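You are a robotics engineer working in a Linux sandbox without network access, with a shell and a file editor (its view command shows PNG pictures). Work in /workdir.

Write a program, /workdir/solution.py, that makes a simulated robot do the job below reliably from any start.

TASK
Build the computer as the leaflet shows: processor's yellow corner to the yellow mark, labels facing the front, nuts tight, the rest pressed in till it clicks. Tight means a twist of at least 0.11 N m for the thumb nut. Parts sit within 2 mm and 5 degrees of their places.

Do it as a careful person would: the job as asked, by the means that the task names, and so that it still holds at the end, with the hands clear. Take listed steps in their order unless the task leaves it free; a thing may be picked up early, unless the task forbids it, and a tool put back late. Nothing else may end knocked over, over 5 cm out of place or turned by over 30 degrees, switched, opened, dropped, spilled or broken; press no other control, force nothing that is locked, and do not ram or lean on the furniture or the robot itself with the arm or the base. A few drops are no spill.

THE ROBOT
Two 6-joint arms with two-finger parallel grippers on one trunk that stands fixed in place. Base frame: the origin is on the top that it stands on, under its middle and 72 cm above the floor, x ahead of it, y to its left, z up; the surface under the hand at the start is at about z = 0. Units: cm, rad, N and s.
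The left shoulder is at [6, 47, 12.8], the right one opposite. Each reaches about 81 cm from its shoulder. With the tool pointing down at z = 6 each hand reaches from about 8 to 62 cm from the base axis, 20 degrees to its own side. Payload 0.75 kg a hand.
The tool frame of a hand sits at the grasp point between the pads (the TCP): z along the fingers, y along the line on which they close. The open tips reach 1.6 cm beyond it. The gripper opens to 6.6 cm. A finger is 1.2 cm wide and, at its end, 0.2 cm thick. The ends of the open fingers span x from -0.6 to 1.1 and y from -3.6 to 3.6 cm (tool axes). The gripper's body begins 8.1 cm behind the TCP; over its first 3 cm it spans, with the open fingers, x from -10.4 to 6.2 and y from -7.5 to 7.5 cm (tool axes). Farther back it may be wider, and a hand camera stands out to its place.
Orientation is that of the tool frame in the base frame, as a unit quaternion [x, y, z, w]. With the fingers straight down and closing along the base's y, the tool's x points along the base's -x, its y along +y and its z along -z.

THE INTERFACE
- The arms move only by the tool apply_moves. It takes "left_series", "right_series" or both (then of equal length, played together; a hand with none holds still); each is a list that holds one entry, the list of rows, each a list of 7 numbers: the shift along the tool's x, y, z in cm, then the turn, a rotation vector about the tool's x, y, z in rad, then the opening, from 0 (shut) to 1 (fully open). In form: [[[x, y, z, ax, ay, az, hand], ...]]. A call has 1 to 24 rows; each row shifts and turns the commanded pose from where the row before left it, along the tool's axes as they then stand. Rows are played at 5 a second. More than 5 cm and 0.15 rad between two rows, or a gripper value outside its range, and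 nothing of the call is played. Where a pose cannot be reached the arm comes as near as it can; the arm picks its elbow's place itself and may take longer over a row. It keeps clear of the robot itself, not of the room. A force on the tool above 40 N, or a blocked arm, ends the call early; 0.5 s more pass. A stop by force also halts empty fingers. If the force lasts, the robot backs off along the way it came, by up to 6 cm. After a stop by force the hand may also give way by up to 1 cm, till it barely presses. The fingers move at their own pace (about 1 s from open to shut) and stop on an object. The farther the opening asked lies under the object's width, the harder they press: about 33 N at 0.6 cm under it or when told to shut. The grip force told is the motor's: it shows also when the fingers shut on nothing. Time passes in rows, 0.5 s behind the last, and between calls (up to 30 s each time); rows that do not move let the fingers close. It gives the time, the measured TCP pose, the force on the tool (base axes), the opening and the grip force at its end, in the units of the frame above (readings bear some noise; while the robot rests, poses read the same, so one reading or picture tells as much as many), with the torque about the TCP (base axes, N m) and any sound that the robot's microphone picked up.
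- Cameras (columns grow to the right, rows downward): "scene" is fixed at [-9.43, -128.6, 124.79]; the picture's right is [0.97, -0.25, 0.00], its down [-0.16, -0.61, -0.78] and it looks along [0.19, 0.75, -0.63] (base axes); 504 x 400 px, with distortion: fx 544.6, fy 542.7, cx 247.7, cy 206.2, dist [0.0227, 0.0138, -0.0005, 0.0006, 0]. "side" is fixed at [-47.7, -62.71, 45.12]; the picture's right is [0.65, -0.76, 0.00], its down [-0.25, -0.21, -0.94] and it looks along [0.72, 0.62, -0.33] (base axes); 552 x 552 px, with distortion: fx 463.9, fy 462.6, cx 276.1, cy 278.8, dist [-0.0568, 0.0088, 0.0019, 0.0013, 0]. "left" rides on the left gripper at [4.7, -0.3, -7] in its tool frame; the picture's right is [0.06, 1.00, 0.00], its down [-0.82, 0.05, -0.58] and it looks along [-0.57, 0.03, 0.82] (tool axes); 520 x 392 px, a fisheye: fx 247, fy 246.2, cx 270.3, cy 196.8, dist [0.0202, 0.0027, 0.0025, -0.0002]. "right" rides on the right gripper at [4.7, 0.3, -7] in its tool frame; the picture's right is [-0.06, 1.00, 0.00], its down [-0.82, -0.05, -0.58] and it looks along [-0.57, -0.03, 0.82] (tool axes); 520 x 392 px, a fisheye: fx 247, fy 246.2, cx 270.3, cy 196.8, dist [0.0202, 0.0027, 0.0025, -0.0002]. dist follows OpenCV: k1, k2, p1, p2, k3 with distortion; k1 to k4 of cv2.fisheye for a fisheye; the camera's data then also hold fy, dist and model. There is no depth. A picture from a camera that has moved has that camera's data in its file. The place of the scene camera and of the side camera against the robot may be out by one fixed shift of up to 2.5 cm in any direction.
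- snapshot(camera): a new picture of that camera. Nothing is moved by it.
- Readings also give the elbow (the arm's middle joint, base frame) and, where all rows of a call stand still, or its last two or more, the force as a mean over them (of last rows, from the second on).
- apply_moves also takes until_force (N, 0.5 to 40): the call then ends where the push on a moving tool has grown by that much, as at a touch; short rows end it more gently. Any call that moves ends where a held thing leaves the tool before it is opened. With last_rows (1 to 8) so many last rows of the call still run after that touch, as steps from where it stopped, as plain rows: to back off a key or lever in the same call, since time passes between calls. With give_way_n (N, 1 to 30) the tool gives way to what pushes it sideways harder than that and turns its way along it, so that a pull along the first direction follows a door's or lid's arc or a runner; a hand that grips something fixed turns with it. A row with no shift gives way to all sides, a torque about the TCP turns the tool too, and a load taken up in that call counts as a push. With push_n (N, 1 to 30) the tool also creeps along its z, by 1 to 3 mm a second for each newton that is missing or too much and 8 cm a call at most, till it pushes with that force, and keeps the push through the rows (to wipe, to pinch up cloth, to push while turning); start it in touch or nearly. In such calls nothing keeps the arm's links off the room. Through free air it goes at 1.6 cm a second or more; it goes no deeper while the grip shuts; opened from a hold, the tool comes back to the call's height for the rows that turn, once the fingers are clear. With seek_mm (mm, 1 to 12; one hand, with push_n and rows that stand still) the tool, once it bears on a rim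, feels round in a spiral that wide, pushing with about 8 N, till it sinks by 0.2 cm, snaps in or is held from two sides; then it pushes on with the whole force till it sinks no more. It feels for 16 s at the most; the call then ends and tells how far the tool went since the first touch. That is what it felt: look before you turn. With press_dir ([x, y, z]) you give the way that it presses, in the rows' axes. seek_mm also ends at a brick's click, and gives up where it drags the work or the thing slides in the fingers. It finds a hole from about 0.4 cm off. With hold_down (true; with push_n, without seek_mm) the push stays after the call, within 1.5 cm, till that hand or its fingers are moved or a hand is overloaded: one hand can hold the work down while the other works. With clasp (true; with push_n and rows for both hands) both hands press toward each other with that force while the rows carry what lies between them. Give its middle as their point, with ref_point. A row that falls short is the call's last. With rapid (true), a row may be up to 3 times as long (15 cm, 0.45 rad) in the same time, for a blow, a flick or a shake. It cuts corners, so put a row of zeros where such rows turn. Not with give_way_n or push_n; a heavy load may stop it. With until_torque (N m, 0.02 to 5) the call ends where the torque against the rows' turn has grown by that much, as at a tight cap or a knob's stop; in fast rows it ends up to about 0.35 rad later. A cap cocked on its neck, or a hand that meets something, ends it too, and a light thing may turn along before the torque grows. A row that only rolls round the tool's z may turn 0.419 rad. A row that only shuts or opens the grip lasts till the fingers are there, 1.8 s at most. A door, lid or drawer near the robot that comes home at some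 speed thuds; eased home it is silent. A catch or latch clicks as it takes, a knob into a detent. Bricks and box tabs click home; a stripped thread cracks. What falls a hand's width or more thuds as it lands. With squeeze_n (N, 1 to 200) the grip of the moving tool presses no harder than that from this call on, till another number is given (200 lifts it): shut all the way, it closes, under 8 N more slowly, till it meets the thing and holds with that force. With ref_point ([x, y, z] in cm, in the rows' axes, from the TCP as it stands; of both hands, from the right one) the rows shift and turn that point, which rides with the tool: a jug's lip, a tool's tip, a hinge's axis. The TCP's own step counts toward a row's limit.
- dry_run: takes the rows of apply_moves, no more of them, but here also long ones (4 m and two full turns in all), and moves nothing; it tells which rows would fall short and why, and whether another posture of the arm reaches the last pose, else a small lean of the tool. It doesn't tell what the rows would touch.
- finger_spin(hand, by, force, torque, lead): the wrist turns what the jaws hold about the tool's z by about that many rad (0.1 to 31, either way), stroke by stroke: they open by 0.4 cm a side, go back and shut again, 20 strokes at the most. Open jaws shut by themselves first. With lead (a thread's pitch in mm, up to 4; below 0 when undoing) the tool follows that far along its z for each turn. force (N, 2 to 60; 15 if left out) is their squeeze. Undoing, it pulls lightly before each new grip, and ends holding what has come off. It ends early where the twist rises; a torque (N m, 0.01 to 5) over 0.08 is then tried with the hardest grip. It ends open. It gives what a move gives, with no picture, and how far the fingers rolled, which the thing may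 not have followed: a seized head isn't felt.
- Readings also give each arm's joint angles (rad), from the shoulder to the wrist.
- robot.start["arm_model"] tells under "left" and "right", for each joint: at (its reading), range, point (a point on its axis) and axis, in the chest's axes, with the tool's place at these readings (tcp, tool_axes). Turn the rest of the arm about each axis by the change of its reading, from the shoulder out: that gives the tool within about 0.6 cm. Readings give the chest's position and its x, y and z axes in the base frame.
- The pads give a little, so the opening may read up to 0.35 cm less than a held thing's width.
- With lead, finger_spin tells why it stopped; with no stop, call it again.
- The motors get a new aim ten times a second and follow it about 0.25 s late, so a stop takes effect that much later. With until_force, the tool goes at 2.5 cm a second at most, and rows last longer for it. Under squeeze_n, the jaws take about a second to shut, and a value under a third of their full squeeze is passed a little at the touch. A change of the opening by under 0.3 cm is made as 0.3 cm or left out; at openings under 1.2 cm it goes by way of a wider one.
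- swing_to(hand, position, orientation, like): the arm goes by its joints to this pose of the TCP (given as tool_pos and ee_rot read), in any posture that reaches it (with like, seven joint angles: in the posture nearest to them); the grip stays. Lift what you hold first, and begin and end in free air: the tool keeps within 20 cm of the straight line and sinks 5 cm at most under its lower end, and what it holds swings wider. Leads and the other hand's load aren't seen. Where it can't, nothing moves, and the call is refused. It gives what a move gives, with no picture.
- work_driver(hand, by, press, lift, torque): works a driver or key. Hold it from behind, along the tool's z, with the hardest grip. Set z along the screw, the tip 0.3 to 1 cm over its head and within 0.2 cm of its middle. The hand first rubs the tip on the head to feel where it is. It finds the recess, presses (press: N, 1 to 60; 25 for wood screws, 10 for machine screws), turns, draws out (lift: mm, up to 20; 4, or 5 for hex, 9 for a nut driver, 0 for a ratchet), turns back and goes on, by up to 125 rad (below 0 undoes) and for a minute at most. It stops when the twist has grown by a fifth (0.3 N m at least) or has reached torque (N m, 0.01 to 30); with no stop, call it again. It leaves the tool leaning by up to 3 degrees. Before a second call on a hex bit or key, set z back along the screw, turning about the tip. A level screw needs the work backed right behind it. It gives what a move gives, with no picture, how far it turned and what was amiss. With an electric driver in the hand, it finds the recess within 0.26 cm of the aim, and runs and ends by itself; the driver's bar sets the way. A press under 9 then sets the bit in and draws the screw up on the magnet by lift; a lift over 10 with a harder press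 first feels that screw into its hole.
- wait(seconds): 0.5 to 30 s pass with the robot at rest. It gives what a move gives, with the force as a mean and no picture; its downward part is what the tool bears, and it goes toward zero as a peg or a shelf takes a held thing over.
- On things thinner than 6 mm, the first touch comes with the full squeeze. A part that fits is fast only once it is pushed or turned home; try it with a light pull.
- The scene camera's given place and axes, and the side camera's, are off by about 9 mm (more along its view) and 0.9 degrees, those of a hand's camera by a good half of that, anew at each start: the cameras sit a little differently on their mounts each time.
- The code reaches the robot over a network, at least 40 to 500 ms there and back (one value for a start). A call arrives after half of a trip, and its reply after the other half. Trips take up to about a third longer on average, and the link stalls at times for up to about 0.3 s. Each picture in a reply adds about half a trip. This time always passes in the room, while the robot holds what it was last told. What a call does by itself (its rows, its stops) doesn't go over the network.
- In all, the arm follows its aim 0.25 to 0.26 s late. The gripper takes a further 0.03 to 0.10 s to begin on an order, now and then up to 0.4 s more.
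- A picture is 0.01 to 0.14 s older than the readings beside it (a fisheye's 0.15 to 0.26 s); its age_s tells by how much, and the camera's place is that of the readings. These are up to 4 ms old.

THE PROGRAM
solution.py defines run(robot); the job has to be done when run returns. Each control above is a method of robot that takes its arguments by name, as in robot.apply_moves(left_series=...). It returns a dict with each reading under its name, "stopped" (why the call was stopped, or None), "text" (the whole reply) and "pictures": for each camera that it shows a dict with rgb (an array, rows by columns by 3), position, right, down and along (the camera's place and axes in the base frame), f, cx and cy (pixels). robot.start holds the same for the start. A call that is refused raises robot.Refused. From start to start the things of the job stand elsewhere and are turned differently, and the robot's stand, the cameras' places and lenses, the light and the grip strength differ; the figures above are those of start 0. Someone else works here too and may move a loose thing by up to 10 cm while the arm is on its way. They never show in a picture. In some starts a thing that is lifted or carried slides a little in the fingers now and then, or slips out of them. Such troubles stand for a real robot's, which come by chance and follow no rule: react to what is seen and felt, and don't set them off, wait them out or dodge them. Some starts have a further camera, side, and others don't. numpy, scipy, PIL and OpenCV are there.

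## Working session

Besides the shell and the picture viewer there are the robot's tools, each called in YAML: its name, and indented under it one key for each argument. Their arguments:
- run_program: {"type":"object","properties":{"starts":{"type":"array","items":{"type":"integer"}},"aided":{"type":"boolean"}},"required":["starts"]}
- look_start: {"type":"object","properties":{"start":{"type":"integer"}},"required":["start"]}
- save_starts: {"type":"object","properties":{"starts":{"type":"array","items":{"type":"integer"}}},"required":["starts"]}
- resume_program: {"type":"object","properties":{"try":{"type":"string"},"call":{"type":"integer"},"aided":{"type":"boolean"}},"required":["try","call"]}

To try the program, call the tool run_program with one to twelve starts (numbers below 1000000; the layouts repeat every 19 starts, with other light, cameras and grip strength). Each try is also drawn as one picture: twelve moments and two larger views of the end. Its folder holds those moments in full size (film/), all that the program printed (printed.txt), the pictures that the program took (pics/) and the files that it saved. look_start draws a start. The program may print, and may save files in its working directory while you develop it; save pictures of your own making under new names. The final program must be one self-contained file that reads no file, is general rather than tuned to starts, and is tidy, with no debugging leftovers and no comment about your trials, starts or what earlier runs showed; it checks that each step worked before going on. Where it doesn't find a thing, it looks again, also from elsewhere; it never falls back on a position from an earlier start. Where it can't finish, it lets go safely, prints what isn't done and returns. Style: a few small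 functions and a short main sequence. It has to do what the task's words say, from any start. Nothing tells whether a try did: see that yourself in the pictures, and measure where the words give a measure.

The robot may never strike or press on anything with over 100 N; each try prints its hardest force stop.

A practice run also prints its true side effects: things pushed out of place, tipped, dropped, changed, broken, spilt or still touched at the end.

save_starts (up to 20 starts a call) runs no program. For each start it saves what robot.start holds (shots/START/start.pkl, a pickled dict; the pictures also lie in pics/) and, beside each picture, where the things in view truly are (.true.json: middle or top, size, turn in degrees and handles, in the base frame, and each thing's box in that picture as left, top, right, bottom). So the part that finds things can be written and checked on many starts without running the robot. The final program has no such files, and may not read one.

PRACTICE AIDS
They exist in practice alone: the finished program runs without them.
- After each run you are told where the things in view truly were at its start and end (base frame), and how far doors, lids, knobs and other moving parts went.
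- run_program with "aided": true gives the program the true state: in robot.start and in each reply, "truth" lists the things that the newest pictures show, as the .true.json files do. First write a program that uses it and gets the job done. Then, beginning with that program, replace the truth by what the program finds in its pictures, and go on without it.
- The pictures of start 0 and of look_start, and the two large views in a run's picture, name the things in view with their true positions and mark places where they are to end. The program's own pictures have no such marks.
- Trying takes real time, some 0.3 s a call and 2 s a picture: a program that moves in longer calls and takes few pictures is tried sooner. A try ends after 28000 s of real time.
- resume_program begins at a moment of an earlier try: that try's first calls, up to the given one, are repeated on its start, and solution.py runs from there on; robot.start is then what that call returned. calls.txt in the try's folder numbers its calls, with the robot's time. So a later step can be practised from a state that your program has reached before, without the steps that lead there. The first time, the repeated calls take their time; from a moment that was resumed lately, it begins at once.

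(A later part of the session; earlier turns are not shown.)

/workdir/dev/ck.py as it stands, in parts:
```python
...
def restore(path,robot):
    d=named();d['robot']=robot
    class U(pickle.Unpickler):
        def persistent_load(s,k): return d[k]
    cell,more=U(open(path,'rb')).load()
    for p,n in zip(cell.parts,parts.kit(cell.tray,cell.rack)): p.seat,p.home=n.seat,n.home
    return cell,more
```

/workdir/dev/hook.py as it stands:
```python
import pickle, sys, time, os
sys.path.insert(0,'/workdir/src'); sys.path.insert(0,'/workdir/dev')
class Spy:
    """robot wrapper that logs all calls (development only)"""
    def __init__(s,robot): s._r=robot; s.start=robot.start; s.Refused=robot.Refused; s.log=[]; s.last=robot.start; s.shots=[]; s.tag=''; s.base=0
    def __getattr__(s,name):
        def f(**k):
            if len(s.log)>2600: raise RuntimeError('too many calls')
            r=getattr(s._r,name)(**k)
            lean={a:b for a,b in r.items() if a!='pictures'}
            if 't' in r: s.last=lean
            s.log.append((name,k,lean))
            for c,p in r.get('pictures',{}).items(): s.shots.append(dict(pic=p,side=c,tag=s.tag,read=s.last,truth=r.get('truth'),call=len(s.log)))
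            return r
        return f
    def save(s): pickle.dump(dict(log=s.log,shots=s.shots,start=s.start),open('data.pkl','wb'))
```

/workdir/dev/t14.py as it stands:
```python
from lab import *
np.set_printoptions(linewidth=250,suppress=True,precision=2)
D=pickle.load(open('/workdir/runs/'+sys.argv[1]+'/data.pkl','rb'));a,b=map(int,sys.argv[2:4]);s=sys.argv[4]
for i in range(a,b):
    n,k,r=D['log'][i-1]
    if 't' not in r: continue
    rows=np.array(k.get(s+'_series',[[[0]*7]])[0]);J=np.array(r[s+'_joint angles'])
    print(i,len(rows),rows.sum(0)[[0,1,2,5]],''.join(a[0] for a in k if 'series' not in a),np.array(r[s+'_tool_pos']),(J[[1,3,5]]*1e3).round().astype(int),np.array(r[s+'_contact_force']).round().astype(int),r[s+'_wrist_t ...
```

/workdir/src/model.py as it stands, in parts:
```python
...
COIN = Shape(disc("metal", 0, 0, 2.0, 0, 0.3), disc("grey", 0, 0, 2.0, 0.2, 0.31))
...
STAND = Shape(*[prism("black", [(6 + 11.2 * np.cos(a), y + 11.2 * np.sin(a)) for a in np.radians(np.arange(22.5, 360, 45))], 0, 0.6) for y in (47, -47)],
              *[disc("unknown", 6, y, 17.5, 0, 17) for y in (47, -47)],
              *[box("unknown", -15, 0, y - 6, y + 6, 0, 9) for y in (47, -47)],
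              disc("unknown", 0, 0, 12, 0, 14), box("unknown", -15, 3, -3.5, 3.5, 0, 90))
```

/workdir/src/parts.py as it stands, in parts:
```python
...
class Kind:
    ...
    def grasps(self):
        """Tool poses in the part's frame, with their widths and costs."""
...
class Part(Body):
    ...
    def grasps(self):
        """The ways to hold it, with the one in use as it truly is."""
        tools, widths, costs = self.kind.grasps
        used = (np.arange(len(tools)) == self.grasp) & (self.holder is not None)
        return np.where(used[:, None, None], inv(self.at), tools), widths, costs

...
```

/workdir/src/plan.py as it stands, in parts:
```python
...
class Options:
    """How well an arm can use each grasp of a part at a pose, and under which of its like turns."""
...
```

```bash
cd /workdir; cat src/finder.py
```

```text
from survey import *


# ---------------------------------------------------------------- finding the leaflet, the holders and the parts

SHEET = Shape(LEAFLET.solids[0])


def level(at):
    return shift(*at[:2, 3]) @ turn(2, heading(at))


def adopt(evidence, body):
    for view in evidence:
        view.add([(body.shape, body.at)])


def find_leaflet(cell, evidence):
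    x, y, yaw = np.mgrid[15:27:1.5, -20:21:1.5, -0.2:0.21:0.1].reshape(3, -1)
    views = [(view, 40) for view in evidence]
    at = climb(views, SHEET, cell.board.at @ pose(rot(2, yaw), np.c_[x, y, 0 * x]), 0.7, (0.005, 0.005, 0.03))
    cell.leaflet.put(level(at), 2, 2, 0.05, 0.002, 0.002, 0.05)
    fit([view.shot for view in evidence], known(cell), [cell.leaflet], [cell.leaflet.error], (12, 8, 4), lambda body: 10)
    adopt(evidence, cell.leaflet)


def find_holder(cell, evidence, holder):
    """Finds a holder by its mat, and its turn by the parts that it should offer."""
    full = Shape(*holder.shape.solids, *[s.moved(part.home) for part in cell.parts if part.mat is holder for s in part.shape.solids])
    found = []
    for point in seeds(evidence, holder.shape, cell.ground([cell.haze]), 2):
        views = seeing(evidence, point, 5)
        x, y, yaw = np.mgrid[-6:6.1:1.5, -6:6.1:1.5, 0:6.28:0.17].reshape(3, -1)
        at = climb(views, full, pose(rot(2, yaw), np.c_[x, y, 0 * x] + point * (1, 1, 0)), 0.7, (0.005, 0.005, 0.06))
        total, area = support(views, full, at[None])
        found.append((total[0] / (area[0] + 50), level(at)))
    quality, at = max(found, key=lambda f: f[0], default=(0, None))
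    if quality < 1:
        raise Trouble("a parts holder was not found")
    holder.put(at, 1, 1, 0.02, 0.001, 0.001, 0.1)
    fit([view.shot for view in evidence], known(cell), [holder], [holder.error], (10, 6, 4), lambda body: 8)
    adopt(evidence, holder)


def judge(cell, evidence, part, at, score):
    """Fits a part's edges from a guessed pose; gives how convincing that is (above 0 if at all), and the pose."""
    middle = carry(at, part.shape.middle)
    part.put(at, 0.5, 0.1, pivot=middle)
    views = seeing(evidence, middle, 5)
    found = hits(fit([view.shot for view, _ in views], known(cell), [part], [part.error], (7, 4, 3)))
    at, part.base = part.at, None
    return (found.sum() - 0.55 * len(found) - 4) * np.sqrt(score) if score > 0 else -1, at


def find_near(cell, evidence, part, at):
    poses = jiggled(part.shape, np.tile(at, (30, 1, 1)), 0.3, 0.05)
    return judge(cell, evidence, part, *match(evidence, part.shape, poses, 0.25, 0.05))


def find_anywhere(cell, evidence, part, points=None):
    """Tries the likeliest places, with the part flat on one of its sides and also leaning."""
    ground, size = cell.ground([cell.haze, part]), np.linalg.norm(part.shape.high - part.shape.low)
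    lies = np.concatenate([CUBE, KEYED.repeat(12, 0)])
    found = [match(evidence, part.shape, scattered(part.shape, point, ground, lies), size / 10, (tilt, tilt, 0.3), ground)
             for point in points or seeds(evidence, part.shape, ground, 4 if size > 4 else 9) for tilt in (0, 0.2)]
    return max((judge(cell, evidence, part, *f) for f in found if f[1] > 0), key=lambda f: f[0], default=(-1, None))


def find_parts(cell, evidence, parts):
    """Looks for the parts on their holders and then anywhere, large ones first; gives those not found."""
    parts = sorted(parts, key=lambda part: -np.prod(part.shape.high - part.shape.low))
    for at_home in (True, False):
        for part in parts:
            if part.base is None and (part.mat or not at_home):
                merit, at = find_near(cell, evidence, part, part.mat.at @ part.home) if at_home else find_anywhere(cell, evidence, part)
                if merit > 0:
                    part.put(at, 0.3, 0.05)
                    adopt(evidence, part)
    return [part for part in parts if part.base is None]


def survey(cell):
    """Calibrates both arms and finds everything on the table."""
    cell.haze.put(np.eye(4), 1)
    furnish(cell, shift(29, 1))
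    near, wide = [], []
    for arm in cell.arms[::-1]:
        board_shots(cell, arm, near)
        wide += table_shots(cell, arm, half_table(arm), 7)
    return study(cell, near, wide)


def study(cell, near, wide):
    evidence = [Evidence(shot, staged(shot, known(cell))) for shot in wide]
    find_leaflet(cell, evidence)
    for holder in (cell.tray, cell.rack):
        find_holder(cell, evidence, holder)
    calibrate(cell, near + wide, [cell.board, cell.tray, cell.rack])
    cell.haze.base = None
    return find_parts(cell, [Evidence(shot, staged(shot, known(cell))) for shot in wide], cell.parts)


# ---------------------------------------------------------------- measuring a part from close by

def insight(cell, arm, q, part):
    """What a picture from q (None: from here) would tell of a part's pose, as an information matrix."""
    shot = Shot(arm.side, {one.side: Stance(one, q if one is arm else None) for one in cell.arms})
    slopes = Outline(shot, part, staged(shot, known(cell)), 3).slopes(carry(part.place(shot)[0], part.shape.middle))
    slopes[:, 3:] /= np.linalg.norm(part.shape.high - part.shape.low) / 2
    return slopes.T @ slopes / 400


def telling(cell, arm, part, choices, have):
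    """That one of the poses from which a picture adds most to what is known of a part's pose."""
    gains = np.array([insight(cell, arm, q, part) for q in choices]).reshape(-1, 6, 6)
    merits = np.linalg.slogdet(np.eye(6) + have + gains)[1] + RANDOM.normal(size=len(gains)) * 0.15
    return cell.reachable(arm, choices, merits - 0.25 * np.abs(choices - arm.joints).max(1))


def close_shots(cell, part):
    """Two pictures of a lying part from different sides, taken by the nearer arm."""
    middle, near = carry(part.at, part.shape.middle), 12 + 0.5 * (part.shape.high - part.shape.low).max()
    arm = min(cell.arms, key=lambda arm: np.linalg.norm(arm.root - middle))
    cell.free_hand(arm)
    choices = cell.viewpoints(arm, middle[None], near, near + 8, [], 50, 35)
    first = cell.look_from(arm, telling(cell, arm, part, choices, 0))
    return [first, cell.look_from(arm, telling(cell, arm, part, choices, 3 * insight(cell, arm, None, part)))]


def settle(cell, part):
    """Readies a lying part for measuring; a round one that nearly stands is taken to stand, on the table or mat if it nearly does."""
    at, middle, height, lean = part.at, carry(part.at, part.shape.middle), 0.2, 0.08
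    if part.kind.alike is ROUND and at[2, 2] > 0.96:
        at, lean, floor = shift(*middle - part.shape.middle), 0.015, cell.ground([part]).height(middle)
        if floor < 0.7 and abs(at[2, 3] - floor) < 0.45:
            at, height = shift(*at[:2, 3], floor), 0.03
    part.put(at, 0.3, 0.3, height, lean, lean, 0.08, pivot=middle)


def riders(cell, carrier, at):
    """The loose parts that lie on the board or a holder, when that is at a pose."""
    return [part for part in cell.parts if part.base is not None and not part.holder
            and np.all(np.abs(carry(inv(at) @ part.at, part.shape.middle)[:2]) < carrier.shape.high[:2])]


def take_along(cell, carrier, before, but=None):
    for part in riders(cell, carrier, before):
        if part is not but:
            part.put(carrier.at @ inv(before) @ part.at, 0.3, 0.05)


def measure(cell, shots, part, reaches):
    """Fits a part (if any) to close shots, and the board or holder next to it, which may have slid; gives the outlines."""
    spot = part.place(shots[-1])[0] if part else cell.board.at
    near = {body: body.at for body in (cell.board, cell.tray, cell.rack) if np.linalg.norm((spot - body.at)[:2, 3]) < 19}
    for body, at in near.items():
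        body.put(at, 0.2, 0.2, 1e-3, 1e-4, 1e-4, 0.01)
    marks, fingers = [body for body in (part, *near) if body], cell.fingers.get(part and part.holder, [])
    outlines = fit(shots, known(cell), marks + fingers, [body.error for body in marks] + stance_errors(shots),
                   reaches, lambda body: 2.5 if body is part else 5)
    for body, at in near.items():
        take_along(cell, body, at, part)
    for arm in cell.arms:
        arm.trim = from_twist(shots[-1].stances[arm.side].error.value)
    cell.last = shots, outlines  # dbg
    return outlines


def refine(cell, shots, part):
    """Fits a lying part to close shots; gives the share of its edges that they show there, all of them and the last."""
    settle(cell, part)
    outlines = measure(cell, shots, part, (8, 5, 3, 2))
    found = hits([outline for outline in outlines if outline.shot is shots[-1]], part)
    note('    refined', [f"{hits([o], part).sum()}/{len(hits([o], part))}" for o in outlines if o.body is part])  # dbg
    return hits(outlines, part).mean(), found.mean() if len(found) > 12 else hits(outlines, part).mean() - 0.1


def in_place(cell, shots, carrier):
    """Whether the board or a holder is where it was, as far as the shots show, and how many of its edge points are."""
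    found = hits(fit(shots, known(cell), [carrier], stance_errors(shots), (6, 3), lambda body: 6))
    note('    carrier', carrier.name, len(found), found.mean().round(2))  # dbg
    return len(found) < 80 or found.mean() > 0.4, found.sum()


def find_again(cell, shots, carrier):
    """Finds the board or a holder anew if the shots show that it has left its place; tells whether it has."""
    stays, count = in_place(cell, shots, carrier)
    if stays:
        return False
    before, load = carrier.at, riders(cell, carrier, carrier.at)
    full = Shape(*carrier.shape.solids, *[solid.moved(inv(before) @ part.at) for part in load for solid in part.shape.solids])
    views = seeing([Evidence(shot, staged(shot, known(cell, load + [carrier]))) for shot in shots], before[:3, 3] + 3 * Z, 5)
    x, y, yaw = np.mgrid[-10.5:11:1.5, -10.5:11:1.5, -0.45:0.5:0.15].reshape(3, -1)
    carrier.put(level(climb(views, full, before @ pose(rot(2, yaw), np.c_[x, y, 0 * x]), 0.7, (0.005, 0.005, 0.06))), 1, 1, 1e-3, 1e-4, 1e-4, 0.1)
    again = hits(fit(shots, known(cell, load), [carrier], [carrier.error], (10, 6, 4, 3), lambda body: 8))
    note('    moved', to_twist(inv(before) @ carrier.at), again.mean().round(2))  # dbg
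    if again.sum() < max(count, 0.5 * len(again), 60):
        carrier.put(before, 1)
    take_along(cell, carrier, before)
    return apart(before, carrier.at)[0] > 0.5


def search_again(cell, part):
    """Looks for a part around its last place, and then all over the table."""
    last, part.base = None if part.base is None else part.at[:3, 3], None
    for attempt in range(3):
        shots = []
        for arm in cell.arms:
            region = half_table(arm)
            if last is not None and attempt == 0:
                region = region[np.linalg.norm((region - last)[:, :2], axis=1) < 14]
            if len(region) > 6:
                cell.free_hand(arm)
                shots += table_shots(cell, arm, region, 3 + len(region) // 50, 21, 29)
        for carrier in (cell.board, cell.tray, cell.rack) if shots else ():
            find_again(cell, shots, carrier)
        if shots and not find_parts(cell, [Evidence(shot, staged(shot, known(cell))) for shot in shots], [part]):
            return
    raise Trouble(f"the {part.name} was not found")


def dot_contrast(shot, at):
    """How much lighter than its rim the middle of the beeper's top is in a shot, if the beeper is at this pose."""
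    points = np.r_[ROUND[::3, :3, 0] * 0.08, ROUND[::2, :3, 0] * 0.36] + BEEPER.high * Z
    tones = tone(cv2.remap(shot.rgb, shot.lens.project(carry(inv(shot.camera()[0]) @ at, points[None])), None, cv2.INTER_LINEAR))[0, :, 0]
    return tones[:8].max() - np.median(tones[8:])


def tell_ends(cell, part, shots):
    """Tells the beeper's top from its foot by the light dot on it, looking at each end that can be seen."""
    flips, arm = (np.eye(4), shift(z=BEEPER.high[2]) @ DOWN), shots[0].stances[shots[0].side].arm
    contrasts = []
    for flip in flips:
        facing = lambda cameras: unit(carry(inv(part.at @ flip), cameras[..., :3, 3]))[..., 2]
        if (part.at @ flip)[2, 2] > -0.5 and all(facing(shot.camera()[0]) < 0.6 for shot in shots):
            choices = cell.viewpoints(arm, part.at[None, :3, 3], 12, 17, None, 400)
            shots = shots + [cell.look_from(arm, cell.reachable(arm, choices, facing(arm.fk(choices) @ arm.mount)))]
            refine(cell, shots, part)
        contrasts.append(max([dot_contrast(shot, part.at @ flip) for shot in shots if facing(shot.camera()[0]) > 0.45], default=0.3))
    note('    dot', np.array(contrasts), part.at[:3, 2])  # dbg
    part.put(part.at @ flips[np.argmax(contrasts)], 0.3, 0.05)


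def pinpoint(cell, part):
    """Measures where a part lies, searching for it if it is not where it was; gives the shots."""
    for _ in range(3):
        if part.base is not None:
            shots, at = close_shots(cell, part), part.at
            if part.grasp is not None and refine(cell, shots, part)[0] > 0.55:
                return shots
            evidence = [Evidence(shot, staged(shot, known(cell, [part]))) for shot in shots]
            middle = carry(at, part.shape.middle)
            tries = [find_near(cell, evidence, part, at), find_anywhere(cell, evidence, part, [middle])]
            if part.kind.alike is ROUND:
                merit, standing = find_near(cell, evidence, part, shift(*middle - part.shape.middle))
                tries.append((1.25 * merit, standing))
            merit, best = max(tries, key=lambda found: found[0])
            part.put(best if merit > 0 else at, 0.3, 0.05)
            note('    merits', [round(t[0]) for t in tries])  # dbg
            if merit > 0 and refine(cell, shots, part)[1] > 0.45:
                return shots
        search_again(cell, part)
    raise Trouble(f"the {part.name} could not be made out")
```

```bash
cd /workdir; cat src/arm.py; cat dev/whole.py dev/ex.py dev/ck.py
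```

```text
from geo import *


# ---------------------------------------------------------------- the arms

JOINT_LOW = np.array([-3.0, -1.75, 0.4, -2.9, 0.25, -2.95])
JOINT_HIGH = np.array([3.0, 1.18, 2.9, 2.9, 2.12, 2.95])
STIFFNESS = np.array([200.0, 280.0, 300.0, 30.0, 60.0, 20.0])   # N m / rad
FRICTION = np.array([4.0, 14.0, 9.0, 2.0, 3.0, 4.0]) * 1e-3     # rad by which a moving joint trails its aim
ELBOW_KINK, FULL_WIDTH = 0.196, 6.6


class Trouble(Exception):
    """A step did not work out."""


class Lens:
    """A hand's fisheye camera."""

    def __init__(self, picture):
        self.focus, self.scale, self.centre = picture["f"], (picture["f"], picture["fy"]), (picture["cx"], picture["cy"])
        self.bend, self.size = [*picture["dist"][::-1], 1], np.array(picture["rgb"].shape[1::-1])

    def project(self, points):
        off = np.hypot(points[..., :1], points[..., 1:2]) + 1e-9
        angle = np.arctan2(off, points[..., 2:])
        return (points[..., :2] * (angle * np.polyval(self.bend, angle ** 2) / off) * self.scale + self.centre).astype(np.float32)

    def rays(self, pixels):
        flat = (pixels - self.centre) / self.scale
        off = angle = np.linalg.norm(flat, axis=-1, keepdims=True) + 1e-9
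        for _ in range(5):
            angle = off / np.polyval(self.bend, angle ** 2)
        return np.concatenate([flat * np.sin(angle) / off, np.cos(angle)], -1)

    def inside(self, pixels, margin=3):
        lit = np.linalg.norm(pixels - self.centre, axis=-1) < 1.06 * self.focus - margin
        return lit & np.all((pixels > margin) & (pixels < self.size - 1 - margin), -1)


class Arm:
    """One arm. Its joints are the readings plus offsets that the hand's camera calibrates."""

    def __init__(self, robot, side):
        self.robot, self.side = robot, side
        model = robot.start["arm_model"][side]
        points = np.array(model["point"] + [model["tcp"]]) + robot.start["chest position"]
        self.root = points[1]
        self.links = [np.linalg.norm(points[a] - points[b]) for a, b in ((1, 3), (3, 5), (5, 7))]
        self.offset, self.footing, self.mount_error = Guess(0.035), Guess(0.5, 0.5, 0.2, 1e-6, 1e-6, 1e-6), Guess(0.3, 0.012)
        self.lean, self.opening, self.gain = np.zeros(6), 1.0, np.ones(3, np.float32)
        self.clicked = self.lost = False
        self.take(robot.start)
        self.aim, self.bias, self.trim = self.read + self.sag(self.read), np.zeros(6), np.eye(4)
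        camera = robot.start["pictures"][side]
        axes = Rotation.from_matrix(np.array([camera[k] for k in ("right", "down", "along")]).T).as_matrix()
        self.mount, self.lens, self.load = inv(self.tool) @ pose(axes, camera["position"]), Lens(camera), None

    def take(self, reply):
        self.reply = reply
        tool = pose(Rotation.from_quat(reply[self.side + "_ee_rot"]).as_matrix(), reply[self.side + "_tool_pos"])
        self.read = self.ik(shift(*self.footing.value[:3]) @ tool)
        self.width = reply[self.side + "_grip_width"]

    @property
    def shoulder(self):
        return self.root + self.footing.value[:3]

    @property
    def joints(self):
        return self.read + self.offset.value

    @property
    def tool(self):
        return self.fk(self.joints)

    def frames(self, q):
        """Tool pose, a point on each joint's axis, and the axes."""
        base = rot(2, q[..., 0])
        upper = base @ rot(1, q[..., 1] - np.pi / 2 + ELBOW_KINK)
        fore = base @ rot(1, q[..., 1] + q[..., 2] - np.pi / 2)
        rolled = fore @ rot(0, q[..., 3])
        hand = rolled @ rot(1, q[..., 4]) @ rot(0, q[..., 5]) @ rot(1, np.pi / 2)
        elbow = self.shoulder + self.links[0] * upper[..., 0]
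        wrist = elbow + self.links[1] * fore[..., 0]
        shoulder = np.broadcast_to(self.shoulder, elbow.shape)
        return (pose(hand, wrist + self.links[2] * hand[..., 2]),
                np.stack([shoulder, shoulder, elbow, wrist, wrist, wrist], -2),
                np.stack([base[..., 2], base[..., 1], base[..., 1], fore[..., 0], rolled[..., 1], hand[..., 2]], -2))

    def fk(self, q):
        return self.frames(q)[0]

    def jacobian(self, q, point=None):
        tool, points, axes = self.frames(q)
        return np.r_[np.cross(axes, (tool[:3, 3] if point is None else point) - points).T, axes.T]

    def ik(self, tool):
        """Joints for tool poses (nan where out of reach), with the elbow up and the wrist not flipped."""
        upper, fore, hand = self.links
        wrist = tool[..., :3, 3] - hand * tool[..., :3, 2] - self.shoulder
        reach, flat = np.linalg.norm(wrist, axis=-1), np.hypot(wrist[..., 0], wrist[..., 1])
        with np.errstate(invalid="ignore"):
            bend = np.arccos((reach ** 2 - upper ** 2 - fore ** 2) / (2 * upper * fore))
        rise = np.arctan2(wrist[..., 2], flat) + np.arctan2(fore * np.sin(bend), upper + fore * np.cos(bend))
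        swing = np.arctan2(wrist[..., 1], wrist[..., 0])
        rest = np.swapaxes(rot(2, swing) @ rot(1, bend - rise), -1, -2) @ tool[..., :3, :3] @ rot(1, -np.pi / 2)
        return np.stack([swing, np.pi / 2 - ELBOW_KINK - rise, bend + ELBOW_KINK,
                         np.arctan2(rest[..., 1, 0], -rest[..., 2, 0]), np.arccos(np.clip(rest[..., 0, 0], -1, 1)),
                         np.arctan2(rest[..., 0, 1], rest[..., 0, 2])], -1)

    def reaches(self, q):
        read = q - self.offset.value
        return np.all((read > JOINT_LOW) & (read < JOINT_HIGH), -1)

    def sag(self, q):
        points = self.frames(q)[1]
        out = np.linalg.norm((points[3] - points[[0, 2]])[:, :2], axis=1)
        return np.array([0, -4.0e-4 * out[0], -2.0e-4 * out[1], 0, 0, 0])

    def effort(self):
        """By how much (rad) the joints' aims lead them, gravity aside, as told by the force that is reckoned at the wrist."""
        return -self.jacobian(self.read, self.frames(self.read)[1][3])[:3].T @ self.reply[self.side + "_contact_force"] / 100 / STIFFNESS

    def scatter(self, q):
        """By how much (rad) the joints' aims vary from one command to the next; most where the arm is stretched."""
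        return 0.07 * np.linalg.norm(np.linalg.pinv(self.jacobian(q))[:, :3], axis=1)

    def rows(self, aims):
        rows = []
        for a, b in itertools.pairwise(aims):
            for count in itertools.count(1):
                poses = self.fk(np.linspace(a, b, count + 1))
                steps = np.array([to_twist(m) for m in inv(poses[:-1]) @ poses[1:]])
                if np.linalg.norm(steps[:, :3], axis=1).max() < 4.5 and np.linalg.norm(steps[:, 3:], axis=1).max() < 0.145:
                    break
            rows += [[float(v) for v in step] + [float(self.opening)] for step in steps]
        return rows

    def play(self, rows, **options):
        for i in range(0, len(rows), 24):
            self.take(self.robot.apply_moves(**{self.side + "_series": [rows[i:i + 24]]}, **options))
            self.clicked |= any(line.startswith("heard") and ("snap" in line or "click" in line) for line in self.reply["text"].splitlines())
            self.lost |= "left the tool" in (self.reply["stopped"] or "")
            if self.reply["stopped"] or "out of reach" in self.reply["text"]:
                'torque grew' in self.reply['text'] or note('    ##', [l[:230] for l in self.reply['text'].splitlines() if 'out of reach' in l or 'stopped' in l], self.tool[:3, 3], self.read)  # dbg
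                self.aim, self.bias = self.read + self.sag(self.read) + self.effort(), np.zeros(6)
                return False
        return True

    def follow(self, path, push=None):
        """Takes the joints along path, leading each by what gravity and friction hold back.

        Where the tool may touch something, push is the force (N) that it is to exert.
        """
        if not np.all(np.isfinite(path)):
            raise Trouble(f"the {self.side} arm cannot reach that far")
        q, lean, aims = self.read, self.lean, [self.aim]
        extra = 0 if push is None else self.jacobian(path[-1])[:3].T @ push / 100 / STIFFNESS
        for goal in np.asarray(path) - self.offset.value:
            way = np.sign(goal - q)
            lean = lean + way * np.clip(0.9 - lean * way, 0, None) * np.clip(np.abs(goal - q) / 1.2e-3 - 0.25, 0, 1)
            q = goal
            aims.append(q + self.sag(q) + self.bias + lean * FRICTION + extra)
        self.aim = aims[-1]
        played = self.play(self.rows(aims + aims[-1:]))
        lag = self.aim - self.read - self.sag(self.read) - self.bias - extra
        self.lean = np.clip(lag / FRICTION, -1, 1)
        push is None and apart(self.tool, self.fk(path[-1]))[0] > 1.2 and note('    ## off', self.side, (self.tool - self.fk(path[-1]))[:3, 3], self.bias * 1000)  # dbg
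        if played and push is None:
            self.bias = self.bias + (lag - self.lean * FRICTION) / (1 + (self.scatter(path[-1]) / 0.006) ** 2)
        return played

    def relax(self):
        """Takes back any push, and stays."""
        self.lean = np.zeros(6)
        self.follow([self.joints], 0 * Z)

    def roll(self, angle, step=0.4, rest=0, **options):
        """Turns the last joint alone to an angle and rests for some rows; tells whether it got there."""
        count = int(abs(angle - self.aim[5]) / step) + 1
        row, self.aim = [0.0] * 5 + [float(angle - self.aim[5]) / count, float(self.opening)], np.r_[self.aim[:5], angle]
        return self.play([row] * count + [[0.0] * 6 + row[6:]] * rest, **options)

    def twist(self):
        """The torque (N m) that the tool exerts about its own axis."""
        return -np.dot(self.reply[self.side + "_wrist_torque"], self.tool[:3, 2])

    def grip(self, width, **options):
        """Moves the fingers, with the aim eased so that friction keeps the arm still meanwhile."""
        aims = [self.aim] + [self.aim - 0.8 * self.lean * FRICTION] * 3
        self.aim, self.lean, self.opening = aims[-1], 0.2 * self.lean, min(width / FULL_WIDTH, 1.0)
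        self.play(self.rows(aims), **options)

    def straight(self, goal, step=2.5, start=None):
        """Joints along the straight way to a tool pose."""
        start = self.tool if start is None else start
        far, angle = apart(start, goal)
        twist = to_twist(inv(start) @ goal)
        return self.ik(np.array([start @ from_twist(twist * part) for part in np.linspace(0, 1, int(max(far / step, angle / 8)) + 2)[1:]]))

    def line(self, goal, step=2.5, push=None):
        return self.follow(self.straight(goal, step), push)

    def swept(self, a, b, step=3.5):
        """Joints along an even turn of all joints."""
        coarse = self.fk(np.linspace(a, b, 6))[:, :3, 3]
        count = max(5 * np.linalg.norm(np.diff(coarse, axis=0), axis=1).max() / step, np.abs(b - a).max() / 0.12)
        return np.linspace(a, b, int(count) + 2)[1:]
import sys; sys.path.insert(0,'/workdir/dev')
from ex import *
def run(robot): go(robot)
from hook import *
from work import *
import ck,traceback,re,builtins
np.set_printoptions(linewidth=250,suppress=True,precision=2)
PLAIN=re.compile(r'^(t:|left|right|chest|stops so)')
def extra(text): return ' '.join(l[:400] for l in text.split('\n') if l and not PLAIN.match(l))
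CUR=[0];COUNT={}
class Cap(Exception): pass
LIMIT=dict(troubles=5,minutes=40);T0=time.time()
def MARK(cell,tag):
    name=f'{tag}{CUR[0]}';COUNT[name]=COUNT.get(name,0)+1;name+='abcdefghijklmnopqrstuvwxyz'[COUNT[name]-1].replace('a','')
    note(f'@{name} {len(cell.robot.log)+cell.robot.base}');ck.save(cell,name,last=getattr(cell,'last',None),part=cell.parts[CUR[0]])
    if tag=='trouble' and (COUNT[f'{tag}{CUR[0]}']>=LIMIT['troubles'] or time.time()-T0>60*LIMIT['minutes']): raise Cap(name)
builtins.MARK=MARK
def begin(robot,path=None,base=0):
    r=Spy(robot);r.base=base
    if path: 
        cell,more=ck.restore('/workdir/runs/'+path+'.ck',r)
        was=[a.read for a in cell.arms]
        for a in cell.arms: a.take(robot.start);a.clicked=a.lost=False
        for p in cell.parts: p.__dict__={**dict(proofs=[],tried=[],presses=0),**p.__dict__}
        print('replay off',[np.abs(a.read-q).max().round(3) for a,q in zip(cell.arms,was)])
    else: cell=Cell(r);more={}
    return r,cell,more
def go(robot,path=None,base=0,ks=range(15),first=None):
    r,cell,more=begin(robot,path,base);t=time.time()
    try:
        if not path: print('unseen',[p.name for p in survey(cell)]);ck.save(cell,'survey')
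        if first: first(r,cell,more)
        for k in ks:
            CUR[0]=k
            try: install(cell,cell.parts[k]);MARK(cell,'in')
            except Trouble as e:
                print('FAILED',k,e);MARK(cell,'end');retire(cell)
                if k in(2,3): break
        retire(cell)
    except Cap as e: print('CAPPED at',e)
    except Exception: traceback.print_exc(limit=-3,file=sys.stdout);MARK(cell,'end')
    finally: r.save();print('real',round(time.time()-t))
"""checkpoints of the Cell for resumed tries (development only)"""
from hook import *
import model,world,parts,cell as cellmod,io,numpy as np
def named():
    d={}
    for m in(model,world,cellmod,parts):
        for k,v in vars(m).items():
            if type(v).__name__=='Shape': d[k]=v
    for k,v in parts.KINDS.items(): d['K'+k]=v
    for k,v in world.FINGERS.items(): d['F%d'%k]=v
    return d
def save(cell,name,**more):
    ids={id(v):k for k,v in named().items()};ids[id(cell.robot)]='robot';m=cell.mapped;cell.mapped=None,None;last=cell.__dict__.pop('last',None)
    class P(pickle.Pickler):
        def persistent_id(s,o): return ids.get(id(o))
    P(open(name+'.ck','wb')).dump((cell,more));cell.mapped=m;cell.last=last
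    n=getattr(cell.robot,'log',None)
    if n is not None: open('ck.txt','a').write(f'{name} {len(n)+cell.robot.base}\n')
def restore(path,robot):
    d=named();d['robot']=robot
    class U(pickle.Unpickler):
        def persistent_load(s,k): return d[k]
    cell,more=U(open(path,'rb')).load()
    for p,n in zip(cell.parts,parts.kit(cell.tray,cell.rack)): p.seat,p.home=n.seat,n.home
    return cell,more
```

```bash
cd /workdir; dev/lg.sh 051_start27 | cut -c1-220 | head -70; ls runs/051_start27; cat src/space.py; cat dev/lg.sh dev/v10.py dev/v8.py
```

```text
 dot [0.91 0.3 ] [-0. 0. 1.]
beeper r 0.4 tilt 10 relay
 dot [0.9 0.3] [-0. -0. 1.]
beeper l 0.2 tilt 0 
 lined 1 [-0.02 0.04 -0.05] [ 0.1 0. -0.1]
 entered [ 0.05 -0.15 0.03] 0N [ 0.05 -0.13 0.02] 4N [ 0.04 -0.13 0.01] 8N [ 0.05 -0.13 0.01] 12N [ 0.03 -0.13 0.01] 
 0N [ 0.08 -0.14 0.07] 4N [ 0.04 -0.09 0.06] 8N [ 0.07 -0.06 -0.03] CLICK 
coin cell r 2.2 tilt 0 relay
coin cell l 11.2 tilt 0 
!! the coin cell is not where it was [None, None]
 moved [ 0.27 0.55 -0.01 -0. 0. 0.12] 0.83
!! no way to hold the coin cell [None, None]
!! no way to hold the coin cell [None, None]
!! no way to hold the coin cell [None, None]
!! no way to hold the coin cell [None, None]
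calls.txt
ck.txt
data.pkl
film
film.png
in0.ck
let0.ck
log.txt
over0.ck
pics
printed.txt
solution.py
survey.ck
trouble1.ck
trouble1b.ck
trouble1c.ck
trouble1d.ck
trouble1e.ck
from search import *


# ---------------------------------------------------------------- free space

class Ground:
    """The height of everything in the room, as it is and widened by several radii."""
    CELL, CORNER, SIZE, RADII = 0.15, np.array([-16.0, -76.0]), (660, 1010), (0, 0.15, 0.3, 0.6, 1.05, 1.8, 3.0)

    def __init__(self, placed):
        self.maps = [np.zeros(self.SIZE, np.float32)]
        for shape, at in placed:
            for solid in shape.solids:
                self.paint(carry(at, solid.points), solid.planes @ inv(at))
        for grow in np.round(np.diff(self.RADII) / self.CELL).astype(int):
            self.maps.append(cv2.dilate(self.maps[-1], cv2.getStructuringElement(cv2.MORPH_ELLIPSE, (2 * grow + 1,) * 2)))
        self.maps = np.stack(self.maps, -1)

    def paint(self, points, planes):
        cells = np.round((points[:, :2] - self.CORNER) / self.CELL).astype(np.int32)
        low, high = cells.min(0).clip(0), np.minimum(cells.max(0) + 1, self.SIZE)
        if np.all(high > low) and points[:, 2].max() > 0:
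            mask = cv2.fillConvexPoly(np.zeros(high - low, np.uint8), cv2.convexHull((cells - low)[:, ::-1].astype(np.int32)), 1)
            x, y = np.ogrid[low[0]:high[0], low[1]:high[1]]
            top = np.full(mask.shape, points[:, 2].max())
            for a, b, c, d in planes[planes[:, 2] > 0.4]:
                top = np.minimum(top, -(a * (x * self.CELL + self.CORNER[0]) + b * (y * self.CELL + self.CORNER[1]) + d) / c)
            self.maps[0][x, y] = np.maximum(self.maps[0][x, y], top * mask)

    def heights(self, points):
        cells = np.round((points[..., :2] - self.CORNER) / self.CELL).astype(int).clip(0, np.array(self.SIZE) - 1)
        return self.maps[cells[..., 0], cells[..., 1]]

    def height(self, points):
        return self.heights(points)[..., 0]

    def room(self, points):
        """About how far points are from things, with height counting threefold; below 0 inside."""
        above = (points[..., 2:].astype(np.float32) - self.heights(points)) * 3
        side = np.hypot(np.float32((0,) + self.RADII[:-1]), above.clip(0)).min(-1).clip(None, self.RADII[-1])
        return np.where(above[..., 0] < 0, above[..., 0] / 3, side)


FINGER_POINTS = np.r_[Shape(FINGERS[1].solids[0]).frame_points(0.6), Shape(*FINGERS[1].solids[1:]).frame_points(2.4)]
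HAND_POINTS = np.r_[FINGER_POINTS, FINGER_POINTS * (1, -1, 1), HAND.frame_points(3.2)]
HAND_SIDES = np.outer(np.r_[np.repeat((0.5, -0.5), len(FINGER_POINTS)), np.zeros(len(HAND_POINTS) - 2 * len(FINGER_POINTS))], Y)
HAND_PADS = np.clip(0.13 * (0.6 - HAND_POINTS[:, 2]), 0, 1.3)
TIP = np.array([0.34, 0, 1.6])


def hand_points(tools, width):
    return (HAND_POINTS + np.multiply.outer(width, HAND_SIDES)) @ np.swapaxes(tools[..., :3, :3], -1, -2) + tools[..., None, :3, 3]


def outside(placed, points):
    """How far points are outside all of some (shape, pose) pairs, at least."""
    return np.min([shape.depth(carry(inv(at), points).astype(np.float32)).min(-1) for shape, at in placed], 0)
#!/bin/bash
# usage: lg.sh run [from-pattern]
grep -v "carrier\|refined\|merits\|^@\|    held" /workdir/runs/$1/log.txt | sed -n "/${2:-.}/,\$p" | sed 's/  */ /g' | cut -c1-${3:-200}
from lab import *
from work import *
import ck
run,k=sys.argv[1],int(sys.argv[2]);ims=[]
for n in sys.argv[3:]:
    cell,more=ck.restore(f'/workdir/runs/{run}/{n}.ck',None);part=cell.parts[k];
    print(n,part.at[:3,2].round(2),part.at[:3,3].round(2))
    for s in more['last'][0][:2]:
        cam=s.stances[s.side].tool()[0]@s.stances[s.side].arm.mount
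        arm=s.stances[s.side].arm
        px=arm.lens.project(carry(inv(cam)@part.at,[part.shape.middle,(0,0,part.shape.high[2]+.3)]))
        im=s.rgb
        x,y=px[0].astype(int);H=22
        c=cv2.resize(np.pad(im,((H,H),(H,H),(0,0)))[y:y+2*H,x:x+2*H].astype(np.float32),None,fx=5,fy=5,interpolation=cv2.INTER_CUBIC)
        c=np.ascontiguousarray((255*(c.clip(0)/c.max())**.5).astype(np.uint8));cv2.circle(c,tuple(((px[1]-(x,y)+H+.5)*5).astype(int).tolist()),3,(255,0,0),-1);ims.append(c)
tile(ims,6)
from lab import *
D=pickle.load(open('/workdir/runs/'+sys.argv[1]+'/data.pkl','rb'));B=int(os.environ.get('B',0));a,b=map(int,sys.argv[2:4]);ims=[]
for s in D['shots']:
    if a<=s['call']+B<=b and (len(sys.argv)<5 or s['side']==sys.argv[4]):
        im=np.ascontiguousarray((255*(s['pic']['rgb']/255.)**.7).astype(np.uint8)[::-1,::-1]);cv2.putText(im,f"{s['call']+B} {s['side']}",(2,14),0,.5,(255,255,0),1);ims.append(im)
print(len(ims));tile(ims[:6],3)
```

```bash
cd /workdir/dev; cat > t25.py <<'E'
from lab import *
from work import *
import ck
np.set_printoptions(linewidth=200,suppress=True,precision=2)
for n in ('trouble1','trouble1b','trouble1c'):
    cell,more=ck.restore(f'/workdir/runs/051_start27/{n}.ck',None);part=cell.parts[1];cell.stand.shape=STAND
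    part.kind=KINDS[part.name]
    print(n,part.at[:3,2].round(2),part.at[:3,3].round(2),part.tried, cell.board.at[:3,3], cell.tray.at[:3,3])
    for arm in cell.arms:
        o=Options(cell,arm,part,part.at,4,0);print(arm.side,o.cost,o.gap)
        o=Options(cell,arm,part,cell.board.at@part.seat,2.3,.3);print(' place',arm.side,o.cost,o.gap)
print(KINDS['coin cell'].grasps[0][:,2,2], COIN.high, COIN.low)
E
python t25.py; grep -n "" ../runs/051_start27/log.txt | sed -n 20,60p | cut -c1-200; cat ../runs/051_start27/ck.txt
```

```text
trouble1 [-0. -0.  1.] [16.98 -0.13 -0.  ] [np.int64(2)] [34.08  4.45 -0.05] [ 34.28 -26.99   0.01]
left [14.51 10.03  5.41  9.99 14.41 14.41  9.99  5.41 10.03 14.51] [0.8 0.8 0.8 0.8 0.8 0.8 0.8 0.8 0.8 0.8]
 place left [ inf 5.79 5.84 5.74  inf  inf 5.74 5.84 5.79  inf] [0.8 0.8 0.8 0.8 0.8 0.8 0.8 0.8 0.8 0.8]
right [14.5  10.03  5.41  9.98 14.41 14.41  9.98  5.41 10.03 14.5 ] [0.8 0.8 0.8 0.8 0.8 0.8 0.8 0.8 0.8 0.8]
 place right [inf inf inf inf inf inf inf inf inf inf] [0. 0. 0. 0. 0. 0. 0. 0. 0. 0.]
trouble1b [-0.09 -0.02 -1.  ] [16.35  8.24  0.43] [np.int64(2)] [34.06  4.38 -0.05] [ 34.5  -26.41  -0.  ]
left [inf inf inf inf inf inf inf inf inf inf] [0. 0. 0. 0. 0. 0. 0. 0. 0. 0.]
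 place left [5.56 5.77 5.84 5.73 5.46 5.46 5.73 5.84 5.77 5.56] [0.8 0.8 0.8 0.8 0.8 0.8 0.8 0.8 0.8 0.8]
right [inf inf inf inf inf inf inf inf inf inf] [0. 0. 0. 0. 0. 0. 0. 0. 0. 0.]
 place right [inf inf inf inf inf inf inf inf inf inf] [0. 0. 0. 0. 0. 0. 0. 0. 0. 0.]
trouble1c [-0.08 -0.03 -1.  ] [16.37  8.22  0.48] [np.int64(2)] [34.22  4.44 -0.05] [ 34.5  -26.41  -0.  ]
left [inf inf inf inf inf inf inf inf inf inf] [0. 0. 0. 0. 0. 0. 0. 0. 0. 0.]
 place left [5.58 5.79 5.84 5.74 5.49 5.49 5.74 5.84 5.79 5.58] [0.8 0.8 0.8 0.8 0.8 0.8 0.8 0.8 0.8 0.8]
right [inf inf inf inf inf inf inf inf inf inf] [0. 0. 0. 0. 0. 0. 0. 0. 0. 0.]
 place right [inf inf inf inf inf inf inf inf inf inf] [0. 0. 0. 0. 0. 0. 0. 0. 0. 0.]
[-0.94 -0.98 -1.   -0.98 -0.94 -0.94 -0.98 -1.   -0.98 -0.94] [1.01 1.01 0.31] [-1.01 -1.01  0.  ]
20:@in0 178
21:    merits [46, 41, 54]
22:    refined ['31/44', '43/46']
23:coin cell r 2.2 tilt 0 relay
24:    refined ['30/44', '43/46', '38/53']
25:    straddle 0.69 [ 0.03 -0.01 -0.06]    held 31 51 [-0.01 -0.04 -0.07] [ 0.78  0.01 -0.  ]
26:    refined ['32/38', '38/44']
27:coin cell l 11.2 tilt 0 
28:    refined ['33/39', '39/44', '0/50']
29:!! the coin cell is not where it was [None, None]
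30:@trouble1 222
31:    refined ['0/35', '0/48']
32:    merits [-1, -1, -1]
33:    carrier board 1879 0.81
34:    carrier tray 165 0.25
35:    moved [ 0.27  0.55 -0.01 -0.    0.    0.12] 0.83
36:    carrier rack 110 0.73
37:    refined ['43/45', '32/35']
38:!! no way to hold the coin cell [None, None]
39:@trouble1b 257
40:    refined ['32/36', '39/40']
41:!! no way to hold the coin cell [None, None]
42:@trouble1c 263
43:    refined ['38/39', '33/36']
44:!! no way to hold the coin cell [None, None]
45:@trouble1d 270
46:    refined ['45/46', '28/34']
47:!! no way to hold the coin cell [None, None]
48:@trouble1e 276
survey 89
over0 156
let0 164
in0 178
trouble1 222
trouble1b 257
trouble1c 263
trouble1d 270
trouble1e 276
```

View /workdir/runs/051_start27/film.png

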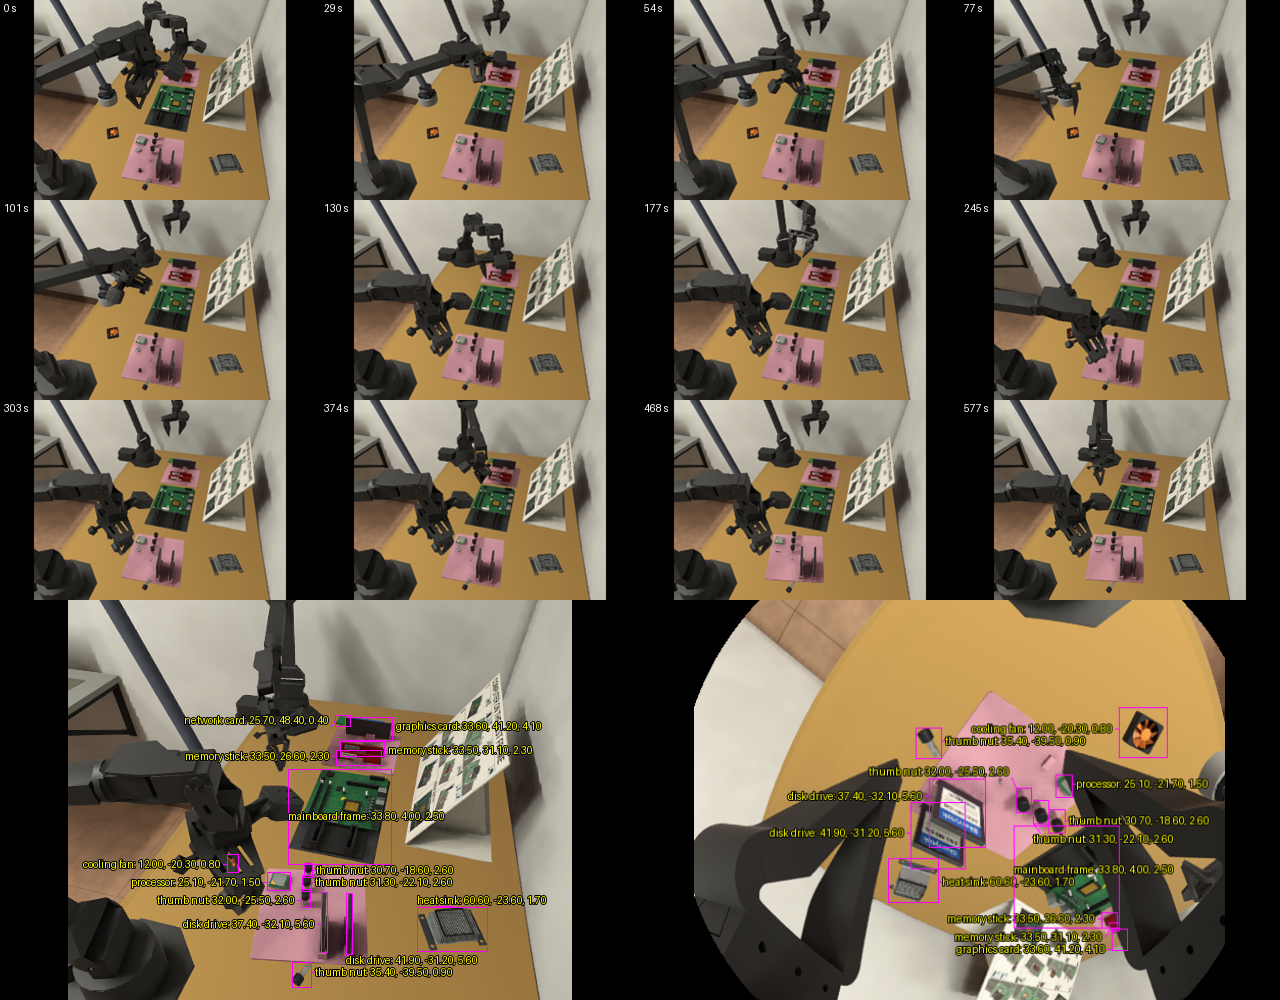

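```bash
cd /workdir/dev; ls ../runs/051_start27/film; cat ../runs/051_start27/printed.txt | cut -c1-400 | tail -12; python t14.py 051_start27 180 225 right 2>&1 | cut -c1-170 | head -60
```

```text
00_0s.png
01_29s.png
02_54s.png
03_77s.png
04_101s.png
05_130s.png
06_177s.png
07_245s.png
08_303s.png
09_374s.png
10_468s.png
11_577s.png
unseen []
coin cell: trying again, as the coin cell is not where it was
coin cell: trying again, as no way to hold the coin cell
coin cell: trying again, as no way to hold the coin cell
coin cell: trying again, as no way to hold the coin cell
coin cell: trying again, as no way to hold the coin cell
CAPPED at trouble1e
real 248
180 12 [-8.96  6.68 19.19 -0.45]  [ 27.12 -30.2    4.9 ] [-276 2557  518] [1 0 6] -0.08 6.55 
181 1 [0 0 0 0] s [ 27.1  -30.22   4.88] [-276 2559  518] [1 0 5] -0.01 6.55 
183 16 [-4.56  1.36 -2.51 -0.93]  [ 24.54 -25.55   6.33] [ 127 2068 1299] [-4 -8  0] -0.01 6.55 
184 1 [0 0 0 0] s [ 24.55 -25.52   6.34] [ 127 2066 1299] [-3 -8  0] 0.03 6.55 
186 3 [ 0.07  0.14  0.17 -0.  ]  [ 24.6  -25.43   6.3 ] [ 127 2065 1295] [2 3 3] -0.12 3.55 
187 20 [ 0.72 -1.73  0.92  1.41]  [ 26.63 -26.9    5.46] [ -23 2218  990] [ 5  8 -3] 0.12 3.55 
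188 3 [ 0.04 -0.06  0.34 -0.  ]  [ 26.61 -26.95   5.44] [ -24 2220  988] [4 5 0] 0.04 6.55 
189 1 [0 0 0 0] s [ 26.58 -26.94   5.44] [ -24 2220  988] [3 4 0] 0.01 6.55 
191 3 [ 0.01 -0.01  0.07 -0.  ]  [ 26.58 -26.94   5.42] [ -24 2220  986] [1 1 3] 0.04 3.55 
192 3 [0.08 0.44 2.11 0.  ]  [ 26.33 -26.9    3.49] [  21 2246  925] [1 1 3] -0.02 3.55 
193 2 [-0.68 -0.12 -1.13 -0.  ]  [ 26.42 -26.74   3.75] [  12 2244  923] [ 0  0 -7] 0.04 3.55 
194 2 [-0.13 -0.08  0.05  0.01]  [ 26.65 -26.58   3.93] [  12 2238  923] [-3 -4 -3] 0.05 3.55 
195 2 [ 0.72  0.23  2.13 -0.02]  [ 26.52 -26.8    2.48] [  49 2255  885] [2 1 5] 0.0 3.55 
196 2 [-0.46  0.07 -0.85 -0.  ]  [ 26.46 -26.62   2.5 ] [  47 2255  881] [ 4  4 -4] 0.02 3.55 
197 2 [-0.28 -0.24 -0.34  0.02]  [ 26.74 -26.53   2.78] [  38 2255  873] [ 2  3 -6] -0.01 3.55 
198 2 [ 0.3   0.18  0.72 -0.02]  [ 26.6  -26.61   2.65] [  42 2255  880] [-3 -4  1] -0.02 3.55 
199 3 [ 0.08 -0.08 -0.12  0.  ]  [ 26.56 -26.61   2.65] [  44 2255  881] [-1  0  1] -0.13 1.98 
200 6 [-0.17 -0.16 -4.63  0.02]  [ 26.56 -26.66   6.59] [ -45 2199 1025] [ 0  1 -8] 0.08 1.8 
201 1 [0 0 0 0] s [ 26.58 -26.64   6.62] [ -45 2199 1025] [ 1  0 -7] 0.05 1.8 
203 11 [-21.35  19.5    2.16  -0.8 ]  [17.12 -0.54  3.87] [ 543 1422 1203] [ -4 -13  -1] -0.01 1.8 
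204 3 [ 0.45 -0.14  2.37  0.01]  [17.28 -0.84  1.92] [ 569 1450 1157] [1 2 4] 0.0 1.8 
205 2 [-0.7   0.04 -0.39 -0.  ]  [17.36 -0.63  1.84] [ 571 1449 1148] [ -3 -13   2] -0.01 1.8 
206 3 [ 0.5   0.31  1.28 -0.  ]  [17.2  -0.66  1.35] [ 574 1461 1129] [ 0 -3 12] -0.06 1.8 
207 3 [-0.11 -0.12 -0.6   0.  ]  [17.7  -0.72  1.35] [ 576 1459 1129] [ 1 -2  4] 0.04 3.48 
208 4 [-0.19 -0.85 -4.89  0.01]  [17.78 -0.71  4.59] [ 532 1417 1216] [ 0  2 -7] -0.03 3.5 
209 3 [ 0.16  0.03  0.66 -0.  ]  [17.81 -0.59  4.68] [ 531 1417 1213] [ 2  9 -2] 0.02 6.6 
210 21 [ 0.55 -1.47  0.08 -1.89]  [19.23  0.38  5.12] [ 618 1300 1339] [ -7 -13   0] 0.0 6.6 
211 1 [0 0 0 0] s [19.24  0.4   5.13] [ 618 1300 1339] [ -5 -12   0] -0.07 6.6 
213 24 [-1.08  0.95  1.42  2.4 ]  [16.36 -2.35  5.09] [ 653 1239 1557] [-3 -5  1] -0.08 6.6 
214 3 [ 0.1  -0.01  0.26  0.11]  [16.28 -2.47  4.86] [ 656 1241 1559] [-1 -3  2] -0.06 6.6 
215 1 [0 0 0 0] s [16.27 -2.48  4.85] [ 656 1241 1559] [ 0 -3  1] -0.05 6.6 
217 19 [ 30.93 -27.47 -19.33   0.11]  [ 26.39 -40.71  24.03] [-466 1981 1651] [8 3 3] -0.03 6.6 
218 1 [0 0 0 0]  [ 26.38 -40.72  24.02] [-466 1981 1651] [7 2 3] -0.02 6.6 
219 1 [0 0 0 0]  [ 26.29 -40.74  23.98] [-468 1983 1653] [6 3 2] -0.03 6.6 
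220 1 [0 0 0 0]  [ 26.28 -40.74  23.97] [-468 1983 1653] [5 3 2] 0.01 6.6 
221 1 [0 0 0 0] s [ 26.27 -40.75  23.97] [-468 1984 1653] [5 2 2] 0.03 6.6 
223 1 [0 0 0 0]  [ 26.25 -40.78  23.94] [-469 1984 1653] [4 2 1] -0.02 6.6 
224 16 [-22.21  18.89  29.49  -0.3 ]  [14.88 -5.62  4.75] [ 215 2077  670] [ 1 -1  4] 0.21 6.6 
```

```bash
cd /workdir; python - <<'E'
from PIL import Image
ims=[Image.open(f'runs/051_start27/film/{n}').crop((200,230,380,400)).resize((450,425),Image.LANCZOS) for n in ('00_0s.png','06_177s.png','08_303s.png')]
m=Image.new('RGB',(1350,425));[m.paste(i,(450*k,0)) for k,i in enumerate(ims)];m.save('tmp/m.png')
E
cat runs/051_start27/calls.txt | sed -n '176,226p' | cut -c1-90 | awk 'NR%4==1'
```

```text
176 381.4 s apply_moves
180 390.7 s apply_moves
184 397.6 s wait
188 407.2 s apply_moves
192 411.6 s apply_moves
196 416.0 s apply_moves
200 421.3 s apply_moves
204 427.4 s apply_moves
208 432.6 s apply_moves
212 440.6 s snapshot
216 449.2 s snapshot
220 462.0 s apply_moves
224 472.6 s apply_moves
```

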